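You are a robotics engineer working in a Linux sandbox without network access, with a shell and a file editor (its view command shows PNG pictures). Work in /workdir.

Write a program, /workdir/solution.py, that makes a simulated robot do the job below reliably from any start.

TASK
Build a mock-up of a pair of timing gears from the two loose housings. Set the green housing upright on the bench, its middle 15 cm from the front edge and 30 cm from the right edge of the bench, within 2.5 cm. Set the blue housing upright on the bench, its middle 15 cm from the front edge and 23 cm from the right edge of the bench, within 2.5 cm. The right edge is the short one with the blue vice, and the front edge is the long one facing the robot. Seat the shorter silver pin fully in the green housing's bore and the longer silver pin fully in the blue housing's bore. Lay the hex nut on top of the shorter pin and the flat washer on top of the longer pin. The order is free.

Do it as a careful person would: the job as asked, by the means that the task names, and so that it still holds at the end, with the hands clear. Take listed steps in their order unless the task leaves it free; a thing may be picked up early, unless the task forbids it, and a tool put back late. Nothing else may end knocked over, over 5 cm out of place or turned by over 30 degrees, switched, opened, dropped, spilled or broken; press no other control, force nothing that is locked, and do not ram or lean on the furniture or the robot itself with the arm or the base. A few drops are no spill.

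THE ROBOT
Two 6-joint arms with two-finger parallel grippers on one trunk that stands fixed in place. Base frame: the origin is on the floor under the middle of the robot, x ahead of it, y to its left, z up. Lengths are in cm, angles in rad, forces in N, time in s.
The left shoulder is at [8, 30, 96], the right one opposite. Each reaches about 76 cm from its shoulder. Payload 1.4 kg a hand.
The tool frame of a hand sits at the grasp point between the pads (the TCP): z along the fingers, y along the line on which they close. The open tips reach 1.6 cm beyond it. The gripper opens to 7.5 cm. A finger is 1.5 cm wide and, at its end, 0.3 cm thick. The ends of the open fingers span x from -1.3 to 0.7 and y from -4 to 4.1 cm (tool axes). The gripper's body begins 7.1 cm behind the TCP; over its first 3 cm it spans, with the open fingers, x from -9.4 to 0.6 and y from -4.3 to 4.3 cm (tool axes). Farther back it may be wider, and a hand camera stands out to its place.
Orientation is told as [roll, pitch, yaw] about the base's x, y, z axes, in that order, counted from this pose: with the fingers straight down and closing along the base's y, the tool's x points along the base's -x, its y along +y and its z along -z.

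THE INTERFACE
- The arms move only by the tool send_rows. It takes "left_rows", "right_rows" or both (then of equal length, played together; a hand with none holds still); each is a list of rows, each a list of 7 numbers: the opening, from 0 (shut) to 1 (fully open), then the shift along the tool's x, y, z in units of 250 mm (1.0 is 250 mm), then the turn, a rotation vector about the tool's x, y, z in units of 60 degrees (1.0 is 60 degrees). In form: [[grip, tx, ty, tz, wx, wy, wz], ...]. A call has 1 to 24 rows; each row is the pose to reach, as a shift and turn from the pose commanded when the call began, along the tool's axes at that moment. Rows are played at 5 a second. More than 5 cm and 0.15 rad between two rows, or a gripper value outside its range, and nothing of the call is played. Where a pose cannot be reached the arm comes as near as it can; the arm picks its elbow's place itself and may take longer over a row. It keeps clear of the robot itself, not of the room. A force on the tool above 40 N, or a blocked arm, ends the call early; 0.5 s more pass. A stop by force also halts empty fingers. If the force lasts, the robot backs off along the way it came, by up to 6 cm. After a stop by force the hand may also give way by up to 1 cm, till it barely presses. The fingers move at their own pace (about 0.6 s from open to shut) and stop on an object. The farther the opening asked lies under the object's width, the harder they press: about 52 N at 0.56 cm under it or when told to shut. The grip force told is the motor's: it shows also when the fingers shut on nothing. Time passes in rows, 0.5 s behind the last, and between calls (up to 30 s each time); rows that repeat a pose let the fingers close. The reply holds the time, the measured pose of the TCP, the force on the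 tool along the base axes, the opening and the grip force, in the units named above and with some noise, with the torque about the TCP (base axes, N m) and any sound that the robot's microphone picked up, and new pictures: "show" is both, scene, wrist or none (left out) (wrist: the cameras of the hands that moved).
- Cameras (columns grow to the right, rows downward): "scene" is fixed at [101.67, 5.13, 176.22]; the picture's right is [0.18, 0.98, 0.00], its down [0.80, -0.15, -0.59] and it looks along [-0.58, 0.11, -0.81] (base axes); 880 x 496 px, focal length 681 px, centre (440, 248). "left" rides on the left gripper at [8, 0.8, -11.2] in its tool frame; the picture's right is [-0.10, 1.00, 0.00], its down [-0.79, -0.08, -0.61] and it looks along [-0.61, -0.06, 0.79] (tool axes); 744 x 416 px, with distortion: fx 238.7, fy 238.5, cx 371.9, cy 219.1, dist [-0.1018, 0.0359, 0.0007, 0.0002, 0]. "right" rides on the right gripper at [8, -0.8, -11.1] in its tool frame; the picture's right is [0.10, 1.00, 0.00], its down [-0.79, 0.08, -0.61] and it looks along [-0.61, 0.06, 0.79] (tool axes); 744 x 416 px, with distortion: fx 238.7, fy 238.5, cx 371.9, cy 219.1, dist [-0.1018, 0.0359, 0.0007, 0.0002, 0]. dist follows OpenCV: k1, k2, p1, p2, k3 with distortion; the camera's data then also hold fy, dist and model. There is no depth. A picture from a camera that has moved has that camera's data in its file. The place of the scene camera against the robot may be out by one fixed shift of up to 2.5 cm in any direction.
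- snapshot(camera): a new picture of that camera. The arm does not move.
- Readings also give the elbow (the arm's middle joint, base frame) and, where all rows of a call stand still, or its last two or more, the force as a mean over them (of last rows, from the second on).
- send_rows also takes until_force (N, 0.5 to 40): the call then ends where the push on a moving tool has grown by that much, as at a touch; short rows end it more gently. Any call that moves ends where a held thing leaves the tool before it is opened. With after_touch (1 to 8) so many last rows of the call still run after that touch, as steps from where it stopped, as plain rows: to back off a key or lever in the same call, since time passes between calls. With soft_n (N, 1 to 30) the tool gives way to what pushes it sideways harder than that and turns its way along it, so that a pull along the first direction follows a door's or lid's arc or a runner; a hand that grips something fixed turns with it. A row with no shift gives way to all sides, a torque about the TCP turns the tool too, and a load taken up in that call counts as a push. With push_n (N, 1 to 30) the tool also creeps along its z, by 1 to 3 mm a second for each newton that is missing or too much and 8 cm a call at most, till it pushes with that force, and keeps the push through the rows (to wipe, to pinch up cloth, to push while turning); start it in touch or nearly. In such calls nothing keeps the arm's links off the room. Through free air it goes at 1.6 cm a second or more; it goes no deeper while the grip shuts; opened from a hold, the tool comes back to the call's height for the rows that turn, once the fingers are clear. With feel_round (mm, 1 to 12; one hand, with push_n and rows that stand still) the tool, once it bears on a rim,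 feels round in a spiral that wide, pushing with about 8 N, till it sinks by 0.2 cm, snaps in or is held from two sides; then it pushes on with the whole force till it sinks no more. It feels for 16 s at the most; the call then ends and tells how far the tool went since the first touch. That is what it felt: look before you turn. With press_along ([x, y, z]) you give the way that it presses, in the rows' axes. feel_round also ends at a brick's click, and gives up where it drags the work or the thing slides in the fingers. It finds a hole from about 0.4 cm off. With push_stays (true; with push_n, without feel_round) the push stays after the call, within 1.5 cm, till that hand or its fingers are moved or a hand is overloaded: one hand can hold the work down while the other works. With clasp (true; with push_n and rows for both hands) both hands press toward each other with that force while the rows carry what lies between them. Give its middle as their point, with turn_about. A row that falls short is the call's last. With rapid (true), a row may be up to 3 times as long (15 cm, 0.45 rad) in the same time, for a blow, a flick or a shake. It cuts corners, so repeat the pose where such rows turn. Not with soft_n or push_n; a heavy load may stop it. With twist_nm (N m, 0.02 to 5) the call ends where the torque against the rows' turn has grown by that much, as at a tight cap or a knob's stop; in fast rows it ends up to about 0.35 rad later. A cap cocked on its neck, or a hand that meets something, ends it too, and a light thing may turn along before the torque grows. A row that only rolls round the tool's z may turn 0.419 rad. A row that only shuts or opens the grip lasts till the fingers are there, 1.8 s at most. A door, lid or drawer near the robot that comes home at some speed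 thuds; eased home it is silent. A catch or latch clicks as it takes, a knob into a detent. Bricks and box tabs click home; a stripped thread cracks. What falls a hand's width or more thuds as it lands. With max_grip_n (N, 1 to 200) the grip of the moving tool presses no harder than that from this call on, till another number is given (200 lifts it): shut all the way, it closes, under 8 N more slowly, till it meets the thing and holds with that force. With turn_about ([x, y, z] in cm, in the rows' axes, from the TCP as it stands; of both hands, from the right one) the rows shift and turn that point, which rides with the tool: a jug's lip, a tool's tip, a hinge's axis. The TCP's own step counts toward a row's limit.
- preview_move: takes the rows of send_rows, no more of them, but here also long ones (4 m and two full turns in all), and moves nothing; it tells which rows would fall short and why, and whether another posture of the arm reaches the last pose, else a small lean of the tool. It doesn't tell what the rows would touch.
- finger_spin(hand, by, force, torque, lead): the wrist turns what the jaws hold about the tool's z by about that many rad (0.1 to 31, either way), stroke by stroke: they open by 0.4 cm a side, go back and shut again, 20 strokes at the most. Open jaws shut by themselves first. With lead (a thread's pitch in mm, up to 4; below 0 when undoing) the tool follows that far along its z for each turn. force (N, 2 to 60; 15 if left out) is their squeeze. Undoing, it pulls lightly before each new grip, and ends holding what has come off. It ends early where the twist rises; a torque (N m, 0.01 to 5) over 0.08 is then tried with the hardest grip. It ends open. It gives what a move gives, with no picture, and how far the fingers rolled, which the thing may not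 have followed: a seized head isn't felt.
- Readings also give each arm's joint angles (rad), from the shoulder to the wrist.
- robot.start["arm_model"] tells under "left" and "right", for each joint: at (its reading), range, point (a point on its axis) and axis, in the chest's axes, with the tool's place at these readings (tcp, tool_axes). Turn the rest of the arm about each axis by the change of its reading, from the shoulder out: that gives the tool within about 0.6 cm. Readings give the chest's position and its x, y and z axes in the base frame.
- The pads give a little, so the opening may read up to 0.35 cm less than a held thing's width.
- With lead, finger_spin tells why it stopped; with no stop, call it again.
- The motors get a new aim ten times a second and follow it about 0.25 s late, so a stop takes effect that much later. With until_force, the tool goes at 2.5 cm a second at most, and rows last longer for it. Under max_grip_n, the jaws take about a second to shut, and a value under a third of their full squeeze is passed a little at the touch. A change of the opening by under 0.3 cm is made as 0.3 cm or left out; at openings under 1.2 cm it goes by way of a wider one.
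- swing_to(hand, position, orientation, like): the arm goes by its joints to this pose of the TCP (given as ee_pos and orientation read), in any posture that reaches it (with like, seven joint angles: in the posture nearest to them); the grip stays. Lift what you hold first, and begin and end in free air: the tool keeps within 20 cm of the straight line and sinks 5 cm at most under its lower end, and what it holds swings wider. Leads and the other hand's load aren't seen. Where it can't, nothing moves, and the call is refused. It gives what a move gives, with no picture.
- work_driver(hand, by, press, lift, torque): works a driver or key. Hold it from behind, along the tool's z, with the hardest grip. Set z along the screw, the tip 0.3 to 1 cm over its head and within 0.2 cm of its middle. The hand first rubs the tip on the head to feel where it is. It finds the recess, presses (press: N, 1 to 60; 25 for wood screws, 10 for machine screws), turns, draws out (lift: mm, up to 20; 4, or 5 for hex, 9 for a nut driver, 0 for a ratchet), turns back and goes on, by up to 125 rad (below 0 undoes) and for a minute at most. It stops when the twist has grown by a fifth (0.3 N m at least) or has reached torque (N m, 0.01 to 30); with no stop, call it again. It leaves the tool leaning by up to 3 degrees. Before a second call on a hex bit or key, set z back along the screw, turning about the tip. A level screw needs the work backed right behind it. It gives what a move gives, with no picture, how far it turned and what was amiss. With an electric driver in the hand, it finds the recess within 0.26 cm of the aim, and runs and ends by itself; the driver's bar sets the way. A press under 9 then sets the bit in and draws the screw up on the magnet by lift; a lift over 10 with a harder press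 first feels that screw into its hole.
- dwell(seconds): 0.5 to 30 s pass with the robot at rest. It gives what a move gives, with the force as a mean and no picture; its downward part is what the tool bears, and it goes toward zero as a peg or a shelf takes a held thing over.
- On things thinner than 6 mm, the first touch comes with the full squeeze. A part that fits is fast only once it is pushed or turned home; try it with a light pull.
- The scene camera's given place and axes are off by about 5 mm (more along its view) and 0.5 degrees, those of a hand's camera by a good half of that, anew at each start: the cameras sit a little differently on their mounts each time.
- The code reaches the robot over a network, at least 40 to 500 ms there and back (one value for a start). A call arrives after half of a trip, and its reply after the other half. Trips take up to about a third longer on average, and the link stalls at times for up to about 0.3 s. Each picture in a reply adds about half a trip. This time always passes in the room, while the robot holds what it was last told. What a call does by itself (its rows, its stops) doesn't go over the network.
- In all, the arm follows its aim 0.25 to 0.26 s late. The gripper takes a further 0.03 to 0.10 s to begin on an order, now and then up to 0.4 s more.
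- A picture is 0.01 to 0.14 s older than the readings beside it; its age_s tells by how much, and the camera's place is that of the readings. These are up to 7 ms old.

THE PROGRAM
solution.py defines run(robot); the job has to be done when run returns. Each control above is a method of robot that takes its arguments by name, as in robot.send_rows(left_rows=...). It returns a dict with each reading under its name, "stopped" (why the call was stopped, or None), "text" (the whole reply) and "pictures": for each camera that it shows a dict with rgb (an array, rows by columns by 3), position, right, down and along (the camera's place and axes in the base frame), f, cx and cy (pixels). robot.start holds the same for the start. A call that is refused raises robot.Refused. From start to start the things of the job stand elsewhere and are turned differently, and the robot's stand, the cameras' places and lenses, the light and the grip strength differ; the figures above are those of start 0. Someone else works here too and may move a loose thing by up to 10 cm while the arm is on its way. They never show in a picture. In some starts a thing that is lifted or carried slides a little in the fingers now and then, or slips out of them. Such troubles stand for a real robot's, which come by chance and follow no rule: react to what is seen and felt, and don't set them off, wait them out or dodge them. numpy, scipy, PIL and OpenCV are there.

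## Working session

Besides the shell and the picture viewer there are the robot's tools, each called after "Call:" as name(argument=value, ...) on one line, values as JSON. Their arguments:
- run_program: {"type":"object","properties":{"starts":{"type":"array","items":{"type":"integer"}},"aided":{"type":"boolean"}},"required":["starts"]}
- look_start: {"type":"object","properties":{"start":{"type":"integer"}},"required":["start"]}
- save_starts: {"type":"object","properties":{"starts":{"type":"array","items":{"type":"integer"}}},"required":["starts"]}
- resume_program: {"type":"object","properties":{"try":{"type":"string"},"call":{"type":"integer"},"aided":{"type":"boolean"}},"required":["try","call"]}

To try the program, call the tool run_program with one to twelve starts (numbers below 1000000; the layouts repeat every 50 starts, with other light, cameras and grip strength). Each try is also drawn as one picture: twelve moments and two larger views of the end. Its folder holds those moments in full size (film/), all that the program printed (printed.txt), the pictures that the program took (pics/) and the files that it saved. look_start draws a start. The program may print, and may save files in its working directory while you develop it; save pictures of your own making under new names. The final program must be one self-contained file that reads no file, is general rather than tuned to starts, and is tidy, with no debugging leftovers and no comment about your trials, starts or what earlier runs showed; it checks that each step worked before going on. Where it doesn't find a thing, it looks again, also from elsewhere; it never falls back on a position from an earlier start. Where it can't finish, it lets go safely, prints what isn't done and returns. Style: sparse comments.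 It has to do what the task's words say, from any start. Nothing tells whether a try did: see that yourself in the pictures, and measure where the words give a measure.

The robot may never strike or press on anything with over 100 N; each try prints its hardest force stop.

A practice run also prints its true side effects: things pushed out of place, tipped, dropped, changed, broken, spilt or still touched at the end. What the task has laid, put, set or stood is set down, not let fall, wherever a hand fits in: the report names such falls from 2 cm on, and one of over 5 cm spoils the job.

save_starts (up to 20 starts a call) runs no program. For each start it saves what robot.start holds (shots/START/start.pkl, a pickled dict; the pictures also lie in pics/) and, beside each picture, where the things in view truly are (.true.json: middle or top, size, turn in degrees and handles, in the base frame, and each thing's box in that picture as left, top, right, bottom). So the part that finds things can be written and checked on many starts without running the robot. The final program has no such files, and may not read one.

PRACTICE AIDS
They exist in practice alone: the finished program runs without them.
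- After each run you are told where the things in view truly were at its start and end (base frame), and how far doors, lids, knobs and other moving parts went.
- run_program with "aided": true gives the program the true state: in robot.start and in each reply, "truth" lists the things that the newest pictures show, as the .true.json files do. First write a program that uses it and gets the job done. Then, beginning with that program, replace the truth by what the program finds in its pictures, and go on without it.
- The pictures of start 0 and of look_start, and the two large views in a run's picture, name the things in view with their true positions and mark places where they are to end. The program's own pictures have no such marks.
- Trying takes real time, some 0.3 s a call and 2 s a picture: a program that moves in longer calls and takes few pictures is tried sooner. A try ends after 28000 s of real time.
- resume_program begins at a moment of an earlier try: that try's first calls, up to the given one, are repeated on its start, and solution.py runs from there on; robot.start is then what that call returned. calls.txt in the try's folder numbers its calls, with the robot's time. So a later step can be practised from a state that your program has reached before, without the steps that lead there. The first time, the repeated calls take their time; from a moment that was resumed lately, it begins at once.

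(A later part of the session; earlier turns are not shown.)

```bash
cd /workdir && wc -l src/*.py && ls runs
```

```text
   60 src/a_head.py
  190 src/b_view.py
  111 src/c_find.py
   59 src/d_filter.py
  189 src/e_arm.py
  297 src/f_world.py
  100 src/g_plan.py
  416 src/h_job.py
 1422 total
002_start0
003_start13
003_start3
006_start13
007_start13
008_start13
009_start13
010_start13
011_start13
011_start18
011_start3
012_start0
012_start1
012_start2
012_start4
012_start5
012_start6
012_start7
012_start8
013_start0
013_start6
```

```bash
cd /workdir && cat src/a_head.py src/b_view.py src/c_find.py
```

```text
"""Sets two housings on the bench, seats a pin in each and tops the pins with a nut and a washer.

Lengths are in cm. One Kalman filter holds the places of the parts and of the bench's edges together
with the errors of the cameras and arms; every picture refines it by fitting the parts' outlines.
"""
import cv2
import numpy as np
from scipy.linalg import block_diag
from scipy.spatial.transform import Rotation

BENCH = 82.0
UP = np.array([0.0, 0.0, 1.0])
FINGERS_DOWN = np.diag([-1.0, 1.0, -1.0])
JOINTS = [0, 1, 3, 4, 5, 6]

# Radius where it is gripped, and height.
SIZE = {"blue": (1.8, 2.3), "green": (2.0, 2.0), "long": (1.25, 5.7), "short": (1.25, 4.8),
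        "nut": (0.86, 0.8), "washer": (1.2, 0.25)}
HOUSINGS, PINS, RINGS = ("blue", "green"), ("long", "short"), ("nut", "washer")
NAMES = {"blue": "blue housing", "green": "green housing", "long": "longer pin", "short": "shorter pin",
         "nut": "nut", "washer": "washer"}
LOOKS_LIKE = {"long": "short", "short": "long", "nut": "washer", "washer": "nut"}
BORE = 1.39
FLANGE = (2.9, 2.4, 0.4)
FROM_EDGES = {"green": (15.0, 30.0), "blue": (15.0, 23.0)}
GOES_ON = {"short": "green", "long": "blue", "nut": "short", "washer": "long"}


def rot(v):
    return cv2.Rodrigues(np.array(v, float))[0]


def rotvec(R):
    return Rotation.from_matrix(R).as_rotvec()


def norm(v):
    return np.linalg.norm(v, axis=-1)


def unit(v):
    return v / (norm(v)[..., None] + 1e-12)


def wrap(angle, period=2 * np.pi):
    return (angle + period / 2) % period - period / 2


def grid(xs, ys):
    return np.stack(np.meshgrid(xs, ys, indexing="ij"), -1).reshape(-1, 2)


def square(reach, step):
    steps = np.arange(-reach, reach + step / 2, step)
    return np.pad(grid(steps, steps), ((0, 0), (0, 1)))


def on_bench(xy):
    xy = np.asarray(xy, float)[..., :2]
    return np.concatenate([xy, np.full(xy.shape[:-1] + (1,), BENCH)], -1)


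# ---------------------------------------------------------------- pictures

def sample(image, uv):
    flat = uv.reshape(-1, 2).astype(np.float32)
    count = len(flat)
    flat = np.pad(flat, ((0, 512 - count % 512), (0, 0))).reshape(-1, 512, 2)
    out = cv2.remap(image, flat, None, cv2.INTER_LINEAR, borderMode=cv2.BORDER_REPLICATE)
    return out.reshape(-1, *image.shape[2:])[:count].reshape(*uv.shape[:-1], *image.shape[2:])


def blur(image, sigma):
    return cv2.GaussianBlur(image, (0, 0), sigma)


def normals(uv):
    t = unit(np.gradient(uv, axis=-2))
    return np.stack([t[..., 1], -t[..., 0]], -1)


class View:
    """A picture with its lens, its pose (eye, axes) and a field of edge directions."""

    def __init__(self, picture):
        self.eye = np.array(picture["position"], float)
        told = np.array([picture["right"], picture["down"], picture["along"]]).T
        self.axes = Rotation.from_matrix(told).as_matrix()
        self.focal = np.array([picture["f"], picture.get("fy", picture["f"])])
        self.centre = np.array([picture["cx"], picture["cy"]]) - 0.5
        self.dist = np.array(picture.get("dist", np.zeros(5)), float)
        self.rgb = blur(picture["rgb"].astype(np.float32), 0.6)
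        self.hand = None
        self.solids = {}
        log = np.log(self.rgb + 25)
        gx, gy = (cv2.Sobel(log, cv2.CV_32F, dx, 1 - dx, ksize=3, scale=1 / 8) for dx in (1, 0))
        xx, yy, xy = (blur((a * b).mean(2), 0.7) for a, b in ((gx, gx), (gy, gy), (gx, gy)))
        self.noise = float(np.sqrt(np.percentile(xx + yy, 30)))
        floor = (2.2 * self.noise) ** 2 + 0.006 ** 2
        self.field = np.dstack([xx - yy, 2 * xy, xx + yy]) / (xx + yy + floor)[..., None]

    def lens(self, local):
        z = np.maximum(local[..., 2], 1e-3)
        x, y = np.clip(local[..., 0] / z, -3, 3), np.clip(local[..., 1] / z, -3, 3)
        k1, k2, p1, p2, k3 = self.dist
        r2 = x * x + y * y
        gain = 1 + r2 * (k1 + r2 * (k2 + r2 * k3))
        u = x * gain + 2 * p1 * x * y + p2 * (r2 + 2 * x * x)
        v = y * gain + p1 * (r2 + 2 * y * y) + 2 * p2 * x * y
        return np.stack([u, v], -1) * self.focal + self.centre

    def project(self, points):
        return self.lens((points - self.eye) @ self.axes)

    def pixels(self, points):
        """Pixels to a cm at these points."""
        return self.focal[0] / norm(points - self.eye)

    def steepness(self, points):
        return unit(self.eye - points)[..., 2]

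    def shows(self, points, but=None):
        """Which points are in the picture and hidden neither by the camera's hand nor by a known part."""
        uv = self.project(points)
        seen = (uv > 3).all(-1) & (uv < np.array(self.rgb.shape[1::-1]) - 4).all(-1)
        if self.hand is not None:
            p, R, opening = self.hand
            for faces in hand_solids(opening):
                seen &= ~pierces((self.eye - p) @ R, (points - p) @ R, faces)
        for part, (p, R) in self.solids.items():
            if part is not but:
                radius, height = SIZE[part.kind]
                seen &= ~blocked((self.eye - p) @ R, (points - p) @ R, radius + 0.06, 0, height + 0.04)
        return seen

    def agreement(self, uv, n):
        """Per piece of outline: 1 where the picture has an edge along it, -1 across it, else 0."""
        f = sample(self.field, uv)
        return (f[..., 0] * (n[..., 0] ** 2 - n[..., 1] ** 2) + f[..., 1] * 2 * n[..., 0] * n[..., 1]).mean(-1)

    def snap(self, uv, reach):
        """Moves each piece of outline onto the nearest edge; gives it with its normals and contrast."""
        n = normals(uv)
        t = np.arange(-reach - 0.75, reach + 0.76, 0.25)
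        profile = sample(self.rgb, uv[:, :, None] + t[:, None] * n[:, :, None]).mean(1)
        slope = np.sqrt(((profile[:, 4:] - profile[:, :-4]) ** 2).mean(-1))
        t = t[3:-3]
        before, here, after = slope[:, :-2], slope[:, 1:-1], slope[:, 2:]
        peaks = here * ((here >= before) & (here >= after))
        best = np.argmax(peaks * np.exp(-(t / reach) ** 2), 1)
        at = np.arange(len(uv)), best
        bend = np.minimum(before[at] - 2 * here[at] + after[at], -1e-9)
        offset = t[best] + 0.125 * np.clip((before[at] - after[at]) / bend, -1, 1)
        return uv + offset[:, None, None] * n, n, peaks[at] / (profile.mean((1, 2)) + 25)


# ---------------------------------------------------------------- outlines (pieces of 4 points)

def arc(radius, z, start, end, pieces):
    a = (start + (end - start) * (np.arange(4 * pieces) + 0.5) / (4 * pieces)).reshape(pieces, 4)
    return np.stack([radius * np.cos(a), radius * np.sin(a), np.full_like(a, z)], -1)


def ring(radius, z, pieces):
    return arc(radius, z, 0, 2 * np.pi, pieces)


def line(p, q, pieces):
    t = ((np.arange(4 * pieces) + 0.5) / (4 * pieces)).reshape(pieces, 4, 1)
    return np.array(p) * (1 - t) + np.array(q) * t


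def blocked(eye, points, radius, z0, z1):
    """Whether an upright cylinder round the origin stands between the eye and the points."""
    d = points - eye
    rise = np.where(np.abs(d[..., 2]) < 1e-6, 1e-6, d[..., 2])
    ta, tb = (z0 - eye[2]) / rise, (z1 - eye[2]) / rise
    lo, hi = np.maximum(np.minimum(ta, tb), 0), np.minimum(np.maximum(ta, tb), 1)
    nearest = np.clip(-(d[..., :2] @ eye[:2]) / ((d[..., :2] ** 2).sum(-1) + 1e-9), lo, hi)
    return (lo < hi) & (norm(eye[:2] + nearest[..., None] * d[..., :2]) < radius)


def pierces(eye, points, faces):
    """Whether the solid {x: faces[:, :3] @ x <= faces[:, 3]} stands between the eye and the points."""
    rate = (points - eye) @ faces[:, :3].T
    t = (faces[:, 3] - faces[:, :3] @ eye) / np.where(np.abs(rate) < 1e-6, 1e-6, rate)
    return np.where(rate <= -1e-6, t, 0).max(-1) < np.where(rate > -1e-6, t, 1).min(-1).clip(max=1)


def hand_solids(opening):
    inner = opening / 2 - 0.08
    solids = [np.array([[1, 0, 0, 1.0], [-1, 0, 0, 9.4], [0, 1, 0, 6.3], [0, -1, 0, 6.3], [0, 0, 1, -4.4]])]
    for side in (1, -1):
        solids.append(np.array([[1, 0, 0, 0.75], [0, 0, 1, 1.75], [0, -side, 0, -inner],
                                [0, side, 0.3, inner + 1.0], [-1, 0, 1, 2.3]]))
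    return solids


def finger_outline(opening):
    """Both fingers as their hand's camera sees them, in the tool frame; the normals point inward."""
    front = [(0.62, 1.68, -3.4), (0.62, 0.8, -1.4), (0.62, 0.46, 0.3), (0.62, 0.26, 1.5)]
    back = [(-0.49, 0.02, 1.6), (-0.86, 0.02, 1.2), (-1.49, 0.02, 0.5), (-2.1, 0.02, -0.3)]
    pieces = [line(p, q, 2) for edge in (front, back) for p, q in zip(edge, edge[1:])]
    one = np.vstack(pieces + [line((0.54, 0.18, 1.6), (0.54, 0.04, 1.6), 1)]) + [0, opening / 2, 0]
    return np.vstack([one, one[:, ::-1] * [1, -1, 1]])


def flange_outline(kind, eye):
    a, b, top = FLANGE
    corners = np.array([[a, -b], [a, b], [-a, b], [-a, -b], [a, -b]])
    out = []
    for i, (p, q) in enumerate(zip(corners, corners[1:])):
        along = unit(q - p)
        p, q = p + 0.8 * along, q - 0.8 * along
        if kind == "blue":  # one corner is chipped: leave out both that it may be
            p, q = p + 1.3 * along * (i % 2 == 0), q - 1.4 * along * (i % 2 == 1)
        z = 0.0 if (eye[:2] - p) @ [along[1], -along[0]] > 0 else top
        out.append(line([*p, z], [*q, z], 3))
    out = np.vstack(out)
    radius, height = SIZE[kind]
    return out[~blocked(eye, out, radius + 0.15, 0, height + 0.15).any(1)]


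def outline(kind, eye, corners=True):
    """The edges of a part seen from eye, both in the part's frame (origin in the middle of its foot)."""
    radius, height = SIZE[kind]
    if kind == "washer":
        return np.vstack([ring(radius, height, 10), ring(0.65, height, 6)])
    if kind == "nut":
        tips = [(0.93 * np.cos(a), 0.93 * np.sin(a), height - 0.05) for a in np.arange(7) * np.pi / 3]
        flats = [line(p, q, 2) for p, q in zip(tips, tips[1:])]
        return np.vstack([ring(0.42, height, 6)] + (flats if corners else [ring(radius, height - 0.05, 6)]))
    facing = np.arctan2(eye[1], eye[0])
    half = np.arccos(min(radius / (norm(eye[:2]) + 1e-9), 1))

    def flanks(z0, z1, pieces):
        feet = [radius * np.array([np.cos(a), np.sin(a)]) for a in (facing + half, facing - half)]
        return [line([*foot, z0], [*foot, z1], pieces) for foot in feet if half > 0.7]

    if kind in HOUSINGS:
        back = arc(radius, height - 0.05, facing + half, facing - half + 2 * np.pi, 5)
        out = [ring(BORE, height, 12), back] + flanks(0.9, height - 0.1, 1)
        return np.vstack(out + ([flange_outline(kind, eye)] if corners else []))
    out = flanks(0.2, height - 0.2, 4)
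    for z, face_seen in ((height, eye[2] > height + 1), (0.0, eye[2] < -1)):
        if face_seen:
            out.append(ring(radius - 0.03, z, 10))
        elif half > 0.7:
            out.append(arc(radius - 0.02, z, facing - half, facing + half, 5))
    return np.vstack(out or [ring(radius, height, 10)])


# ---------------------------------------------------------------- searching a picture

def edge_profile(view, axis, at, span):
    """How much of each bench-plane line {axis: at} over the span shows as an edge."""
    along = np.arange(*span, 0.4)
    best = np.zeros(len(at))
    for turn in np.radians([-1.5, -0.75, 0, 0.75, 1.5]):
        xy = np.empty((len(at), len(along), 2))
        xy[..., axis] = at[:, None] + turn * (along - along.mean())
        xy[..., 1 - axis] = along
        uv = view.project(on_bench(xy))
        seen = view.shows(on_bench(xy))
        agree = view.agreement(uv[:, :, None], normals(uv)[:, :, None])
        best = np.maximum(best, (agree * seen).sum(1) / np.maximum(seen.sum(1), 0.4 * len(along)))
    return blur(best[None], 1.0)[0]


def find_edge(views, axis, inside, span):
    """The straight edge that the most views agree on, going down the axis from inside the bench."""
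    at = np.arange(inside, inside - 30, -0.1)
    profiles = np.array([edge_profile(view, axis, at, span) for view in views])
    votes = cv2.dilate(profiles, np.ones((1, 19))) > 0.45
    if votes.sum(0).max() < min(len(views), 2):
        return None
    first = np.argmax(votes.sum(0))
    near = slice(max(first - 9, 0), first + 19)
    return at[near][np.argmax(profiles[votes[:, first], near], 1)].mean()


def tinted(rgb, kind):
    r, g, b = np.moveaxis(rgb + 10, -1, 0)
    if kind == "green":
        return (g > 1.3 * r) & (b > 1.12 * r) & (g > 1.05 * b)
    return (b > 1.25 * g) & (b > 1.25 * r) & (g < 1.2 * r)


def likeness(view, kind, spots, R=np.eye(3), but=None, edges_only=False):
    """How well the part, turned by R and with its foot at each of the nearby spots, fits the picture."""
    radius, height = SIZE[kind]

    def place(points):
        return spots[:, None, None] + points @ R.T

    def colours(points):
        return sample(view.rgb, view.project(place(points)))

    def shades(*radii, z=height):
        return np.log(colours(np.vstack([ring(r, z, 3) for r in radii])) + 10).mean(-1).reshape(len(spots), -1)

    def visible_mean(values, points, least):
        seen = view.shows(place(points)[:, :, 1], but)
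        return (values * seen).sum(1) / np.maximum(seen.sum(1), least * seen.shape[1])

    edges = outline(kind, (view.eye - spots.mean(0)) @ R, corners=False)
    uv = view.project(place(edges))
    agreement = view.agreement(uv, normals(uv[len(uv) // 2]))
    score = visible_mean(agreement, edges, 0.4 if edges_only else 0.7)
    if kind == "washer" and spots[:, 2].mean() > BENCH + 3:  # the bare pin has the same rim, but no hole
        score = np.minimum(score, visible_mean(agreement[:, -6:], edges[-6:], 0.4))
    if kind in HOUSINGS:
        body = np.vstack([ring(radius - 0.2, height, 6), ring(2.2, 0.4, 4)])
        colour = visible_mean(tinted(colours(body), kind).mean(-1), body, 0.4)
        return 0.5 * score + 0.5 * colour - tinted(colours(ring(5.0, 0.5, 6)), kind).mean((1, 2))
    if edges_only:
        return score
    outside = shades(1.9 if kind in RINGS else 2.2, z=0.2)
    around = np.median(outside, 1)[:, None]
    face = shades(0.75 * radius) - around
    if kind in PINS:
        busy = sample(view.field[..., 2], view.project(place(ring(0.3, height, 1)))).mean((1, 2))
        return score - 0.15 * busy - np.clip(-np.median(face, 1) - 0.25, 0, 0.5)
    score -= 1.5 * np.clip(np.percentile(np.abs(outside - around), 65, axis=1) - 0.04, 0, 0.25)
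    hole = (shades(0.1) - around).mean(1)
    if kind == "nut":
        face = np.median(face, 1)
        return score + 0.7 * np.clip(np.maximum(face, 0) / 2 - hole - 0.72, -0.7, 0.1) - 2 * np.clip(-face, 0, 0.3)
    darkest = np.percentile(shades(0.1, 0.25, 0.45, 0.65, 0.9) - around, 15, axis=1)
    score -= 2 * np.clip(-darkest - 0.2, 0, 0.3) + 2 * np.clip(hole - 0.05, 0, 0.3)
    return score + 0.5 * np.clip(np.percentile(face, 20, axis=1), 0, 0.2)


def scan(view, kind, low, high):
    """Scores of the upright part at the spots of a grid on the bench."""
    step = 0.4 if kind in HOUSINGS else 0.2
    tile = grid(np.arange(0, 4, step), np.arange(0, 4, step))
    spots, scores = [np.zeros((0, 3))], [np.zeros(0)]
    for corner in grid(np.arange(low[0], high[0], 4), np.arange(low[1], high[1], 4)):
        some = on_bench(corner + tile)
        top = some + UP * SIZE[kind][1]
        some = some[view.shows(top) & (view.pixels(top) * view.steepness(top) > (2.4 if kind in RINGS else 1.2))]
        if kind in HOUSINGS and len(some):
            rims = some[:, None] + ring(SIZE[kind][0] - 0.2, SIZE[kind][1], 2).reshape(-1, 3)
            some = some[tinted(sample(view.rgb, view.project(rims)), kind).any(1)]
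        if len(some):
            spots.append(some)
            scores.append(likeness(view, kind, some))
    return np.vstack(spots), np.concatenate(scores)


def best_turn(view, kind, p, R):
    """R turned about the part's axis so that the flange or the nut's flats fit the picture."""
    turns = [R @ rot(UP * a) for a in np.radians(np.arange(0, 60 if kind == "nut" else 180, 4))]
    scores = []
    for turn in turns:
        eye = (view.eye - p) @ turn
        points = p + (outline(kind, eye) if kind == "nut" else flange_outline(kind, eye)) @ turn.T
        uv = view.project(points)
        scores.append((view.agreement(uv, normals(uv)) * view.shows(points[:, 1])).sum())
    return turns[np.argmax(scores)]
```

```bash
cd /workdir && cat src/d_filter.py src/e_arm.py
```

```text
# ---------------------------------------------------------------- estimation

class Filter:
    """An iterated Kalman filter over named blocks of unknowns."""

    def __init__(self):
        self.x, self.cov, self.at = np.zeros(0), np.zeros((0, 0)), {}

    def reset(self, name, mean, sd):
        if name not in self.at:
            self.at[name] = np.arange(len(sd)) + len(self.x)
            self.x, self.cov = np.pad(self.x, (0, len(sd))), np.pad(self.cov, (0, len(sd)))
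        self.fade(name, 0, sd)
        self.x[self.at[name]] = mean

    def fade(self, name, keep, sd):
        """Scales a block by keep and makes it less sure by sd."""
        i = self.at[name]
        self.x[i] *= keep
        self.cov[i] *= keep
        self.cov[:, i] *= keep
        self.cov[i, i] += np.square(sd)

    def sd(self, name):
        return np.sqrt(np.maximum(np.diag(self.cov)[self.at[name]], 0))

    def linear(self, function, x, names):
        value = function(x)
        slope = np.zeros((len(value), len(x)))
        for i in np.concatenate([self.at[name] for name in names]):
            if self.cov[i, i] > 0:
                nudged = x.copy()
                nudged[i] += 1e-4
                slope[:, i] = (function(nudged) - value) / 1e-4
        return value, slope

    def replace(self, name, function, names, sd):
        """A block becomes a function of the unknowns."""
        value, slope = self.linear(function, self.x, names)
        change = np.eye(len(self.x))
        change[self.at[name]] = slope
        self.cov = change @ self.cov @ change.T
        self.x[self.at[name]] = value
        self.fade(name, 1, sd)

    def fit(self, misfit, names, x, sd, shared=0):
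        """The unknowns and their covariance if misfit(x) is 0 but for noise; outliers count little."""
        value, slope = self.linear(misfit, x, names)
        wanted = slope @ (x - self.x) - value
        spread = slope @ self.cov @ slope.T + shared
        variance = np.square(sd) + np.zeros(len(value))
        for _ in range(4):
            inverse = np.linalg.inv(spread + np.diag(variance))
            variance = np.square(sd) + (variance * (inverse @ wanted)) ** 2 / 1.5
        gain = self.cov @ slope.T @ inverse
        cov = self.cov - gain @ slope @ self.cov
        return self.x + gain @ wanted, (cov + cov.T) / 2


# ---------------------------------------------------------------- the arms

class Arm:
    """Kinematics with the learnt errors, and motion that takes up the joints' friction."""

    SWAY = np.array([0.004] * 3 + [0.12] * 3)

    def __init__(self, robot, name, estimate):
        self.robot, self.name, self.estimate = robot, name, estimate
        start = robot.start
        model = start["arm_model"][name]
        chest = np.array(start["chest axes"])
        self.zero = np.array(model["at"])[JOINTS]
        self.limits = np.array(model["range"])[JOINTS]
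        self.pivots = np.array(model["point"])[JOINTS] @ chest + start["chest position"]
        self.axes = unit(np.array(model["axis"])[JOINTS] @ chest)
        self.home = (np.array(model["tcp"]) @ chest + start["chest position"],
                     Rotation.from_matrix((np.array(model["tool_axes"]) @ chest).T).as_matrix())
        self.blocks = [name + " joints", name + " sway", name + " camera"]
        estimate.reset(self.blocks[0], 0, [0.02, 0.02, 0.025, 0.04, 0.04, 0.045, 0.015, 0.025, 0.025])
        estimate.reset(self.blocks[1], 0, self.SWAY)
        estimate.reset(self.blocks[2], 0, [0.005] * 3 + [0.27] * 3)
        self.read(start)
        self.grip = min(self.opening / 7.5, 1.0)
        self.commanded = self.q.copy()
        self.sag = np.zeros(6)
        self.finger_views = 0
        p, R = self.chain(self.q)[:2]
        camera = View(start["pictures"][name])
        self.mount = (camera.eye - p) @ R, R.T @ camera.axes

    def read(self, reply):
        self.opening = reply[self.name + "_opening"]
        self.force = np.array(reply[self.name + "_contact_force"])
        p = np.array(reply[self.name + "_ee_pos"])
        R = Rotation.from_euler("xyz", reply[self.name + "_orientation"]).as_matrix() @ FINGERS_DOWN
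        self.q = self.solve(p, R, np.array(reply[self.name + "_joint angles"])[JOINTS], as_read=True)[0]
        self.state = self.chain(self.q)

    def chain(self, q):
        """The tool's pose as read, its Jacobian, and how the joints' offsets and sag displace it."""
        M, shift, axes, pivots = np.eye(3), np.zeros(3), [], []
        for axis, pivot, angle in zip(self.axes, self.pivots, q - self.zero):
            axes.append(M @ axis)
            pivots.append(M @ pivot + shift)
            M = M @ rot(axis * angle)
            shift = pivots[-1] - M @ pivot
        p, R = M @ self.home[0] + shift, M @ self.home[1]
        axes, pivots = np.array(axes), np.array(pivots)
        J = np.vstack([axes.T, np.cross(axes, p - pivots).T])
        torque = (np.cross(pivots[5] - pivots[1:4], -UP) * axes[1:4]).sum(1) / [40, 30, 20]
        return p, R, J, np.hstack([J, J[:, 1:4] * torque, np.eye(6)])

    def pose(self, x=None, state=None):
        """Where the tool truly is."""
        p, R, _, effect = state or self.state
        x = self.estimate.x if x is None else x
        error = effect @ np.concatenate([x[self.estimate.at[name]] for name in self.blocks[:2]])
        return p + error[3:], rot(error[:3]) @ R

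    def lens_in_tool(self, x):
        error = x[self.estimate.at[self.blocks[2]]]
        return self.mount[0] + error[3:], rot(error[:3]) @ self.mount[1]

    def camera(self, x):
        (p, R), (eye, axes) = self.pose(x), self.lens_in_tool(x)
        return p + R @ eye, R @ axes

    def solve(self, p, R, q, as_read=False):
        """Joint angles near q for this pose, and whether they reach it."""
        for _ in range(25):
            state = self.chain(q)
            here, turned = state[:2] if as_read else self.pose(state=state)
            miss = np.r_[20 * cv2.Rodrigues(R @ turned.T)[0].ravel(), p - here]
            if norm(miss) < 0.003:
                return q, True
            J = state[2] * np.array([20, 20, 20, 1, 1, 1])[:, None]
            step = np.linalg.solve(J.T @ J + 0.5 * np.eye(6), J.T @ miss)
            q = q + step / max(1, np.abs(step).max() / 0.4)
            if not as_read:
                q = np.clip(q, np.maximum(self.limits[:, 0], [-9, -9, 0.35, -9, -9, -9]), self.limits[:, 1])
        return q, False

    def bearing(self, p):
        return np.arctan2(p[1] - self.pivots[0, 1], p[0] - self.pivots[0, 0])

    def margin(self, p, R):
        """How far the joints stay from their ends and the elbow from straight; below 0 if out of reach."""
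        if norm(p - R @ [4.3, 0, 16.7] - self.pivots[1]) > 63:
            return -1.0
        q, reached = self.solve(p, R, np.array([self.bearing(p) * self.axes[0, 2], 0.7, 1.3, 0.8, 1.57, 0]))
        return min((q - self.limits[:, 0]).min(), (self.limits[:, 1] - q).min(), q[2] - 0.4) if reached else -1.0

    def within_reach(self, p, R):
        """p, drawn in toward the shoulder as far as need be."""
        inward = unit((self.pivots[0] - p) * [1, 1, 0])
        for _ in range(25):
            if self.margin(p, R) > 0.1:
                break
            p = p + inward
        return p

    def steps(self, a, b):
        """Joint angles from a to b, no more than a row's length apart."""
        motion = self.chain((a + b) / 2)[2] @ (b - a)
        return np.linspace(a, b, int(max(norm(motion[:3]) / 0.13, norm(motion[3:]) / 4.4)) + 2)[1:]

    def play(self, joints, **options):
        """Sends commanded joint angles as rows; tells whether they ran to their end."""
        joints = np.vstack([self.steps(a, b) for a, b in zip([self.commanded, *joints], joints)])
        for first in range(0, len(joints), 24):
            rows, some = [], joints[first:first + 24]
            p0, R0 = self.chain(self.commanded)[:2]
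            for q in some:
                p, R = self.chain(q)[:2]
                rows.append([float(v) for v in (self.grip, *((p - p0) @ R0 / 25), *(rotvec(R0.T @ R) * 3 / np.pi))])
            p, R = self.pose()
            reply = self.robot.send_rows(**{self.name + "_rows": rows}, show="none", **options)
            self.read(reply)
            self.commanded = self.q if reply["stopped"] else some[-1]
            here, turned = self.pose()
            keep = np.exp(-(norm(here - p) + 15 * norm(rotvec(turned @ R.T))) / 15 - 0.08)
            self.estimate.fade(self.blocks[1], keep, self.SWAY * np.sqrt(1 - keep ** 2))
            if reply["stopped"]:
                return False
        return True

    def joint_path(self, poses, step):
        (p0, R0), path = self.pose(), [self.q]
        for p, R in poses:
            turn = rotvec(R @ R0.T)
            count = int(max(norm(p - p0) / step, norm(turn) / min(0.11, step * 0.06))) + 1
            for t in np.arange(1, count + 1) / count:
                path.append(self.solve(p0 + t * (p - p0), rot(t * turn) @ R0, path[-1])[0])
            p0, R0 = p, R
        return np.array(path[1:])

    def follow(self, poses, step=2.5):
        """Moves the tool through these true poses, by about step cm a row, and eases to a stop."""
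        path = np.vstack([self.commanded, self.joint_path(poses, step) + self.sag])
        ease = path[-1] + np.outer([0.4, 0.15, 0.04, 0], path[-2] - path[-1])
        done = self.play(np.vstack([path[1:-1], ease]))
        self.sag += 0.2 * (self.commanded - self.q - self.sag)
        return done

    def shift(self, poses, step=0.2):
        """Like follow, but as a change of the present command, so that the present lag stays allowed for."""
        return self.play(self.joint_path(poses, step) + self.commanded - self.q)

    def rise(self, level):
        """Lifts the tool till it truly is that high; shifts from there on won't end lower."""
        for _ in range(3):
            p, R = self.pose()
            if p[2] > level - 0.3:
                break
            if not self.shift([(np.r_[p[:2], level + 0.15], R)], 0.7):
                return False
        return True

    def nudge(self, by):
        """A small shift by base, shoulder and wrist alone, which act across each other and stick least."""
        used, change = [0, 1, 3], np.zeros(6)
        change[used] = np.linalg.solve(self.state[2][3:, used], by)
        lag = self.commanded - self.q - self.sag
        change -= lag * ((lag * change < 0) & (np.abs(change) * norm(self.state[2][3:].T) > 0.05))
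        rows = int(np.abs(change).max() / 0.006) + 2
        return self.play(self.commanded + np.outer(np.arange(1, rows + 1) / rows, change))

    def settle(self, p, R, across, above=0.2, below=0.2, tries=5):
        """Corrects until the tool is that near p; tells whether it got there."""
        for left in range(tries, -1, -1):
            miss = p - self.pose()[0]
            if -above < miss[2] < below:
                if norm(miss[:2]) < across:
                    return True
                miss[2] = 0
            if not left or not (self.shift([(p, R)]) if norm(miss) > 0.8 else self.nudge(0.9 * miss)):
                return False

    def set_grip(self, opening, force=200):
        self.grip = float(np.clip(opening / 7.5, 0, 1))
        self.play([self.commanded] * (4 if force < 200 else 1), max_grip_n=force)


def hand_turn(yaw, tilt):
    """The tool's axes with the fingers leaning by tilt toward the bearing yaw, closing level."""
    return rot(UP * yaw) @ rot([0, -tilt, 0]) @ FINGERS_DOWN
```

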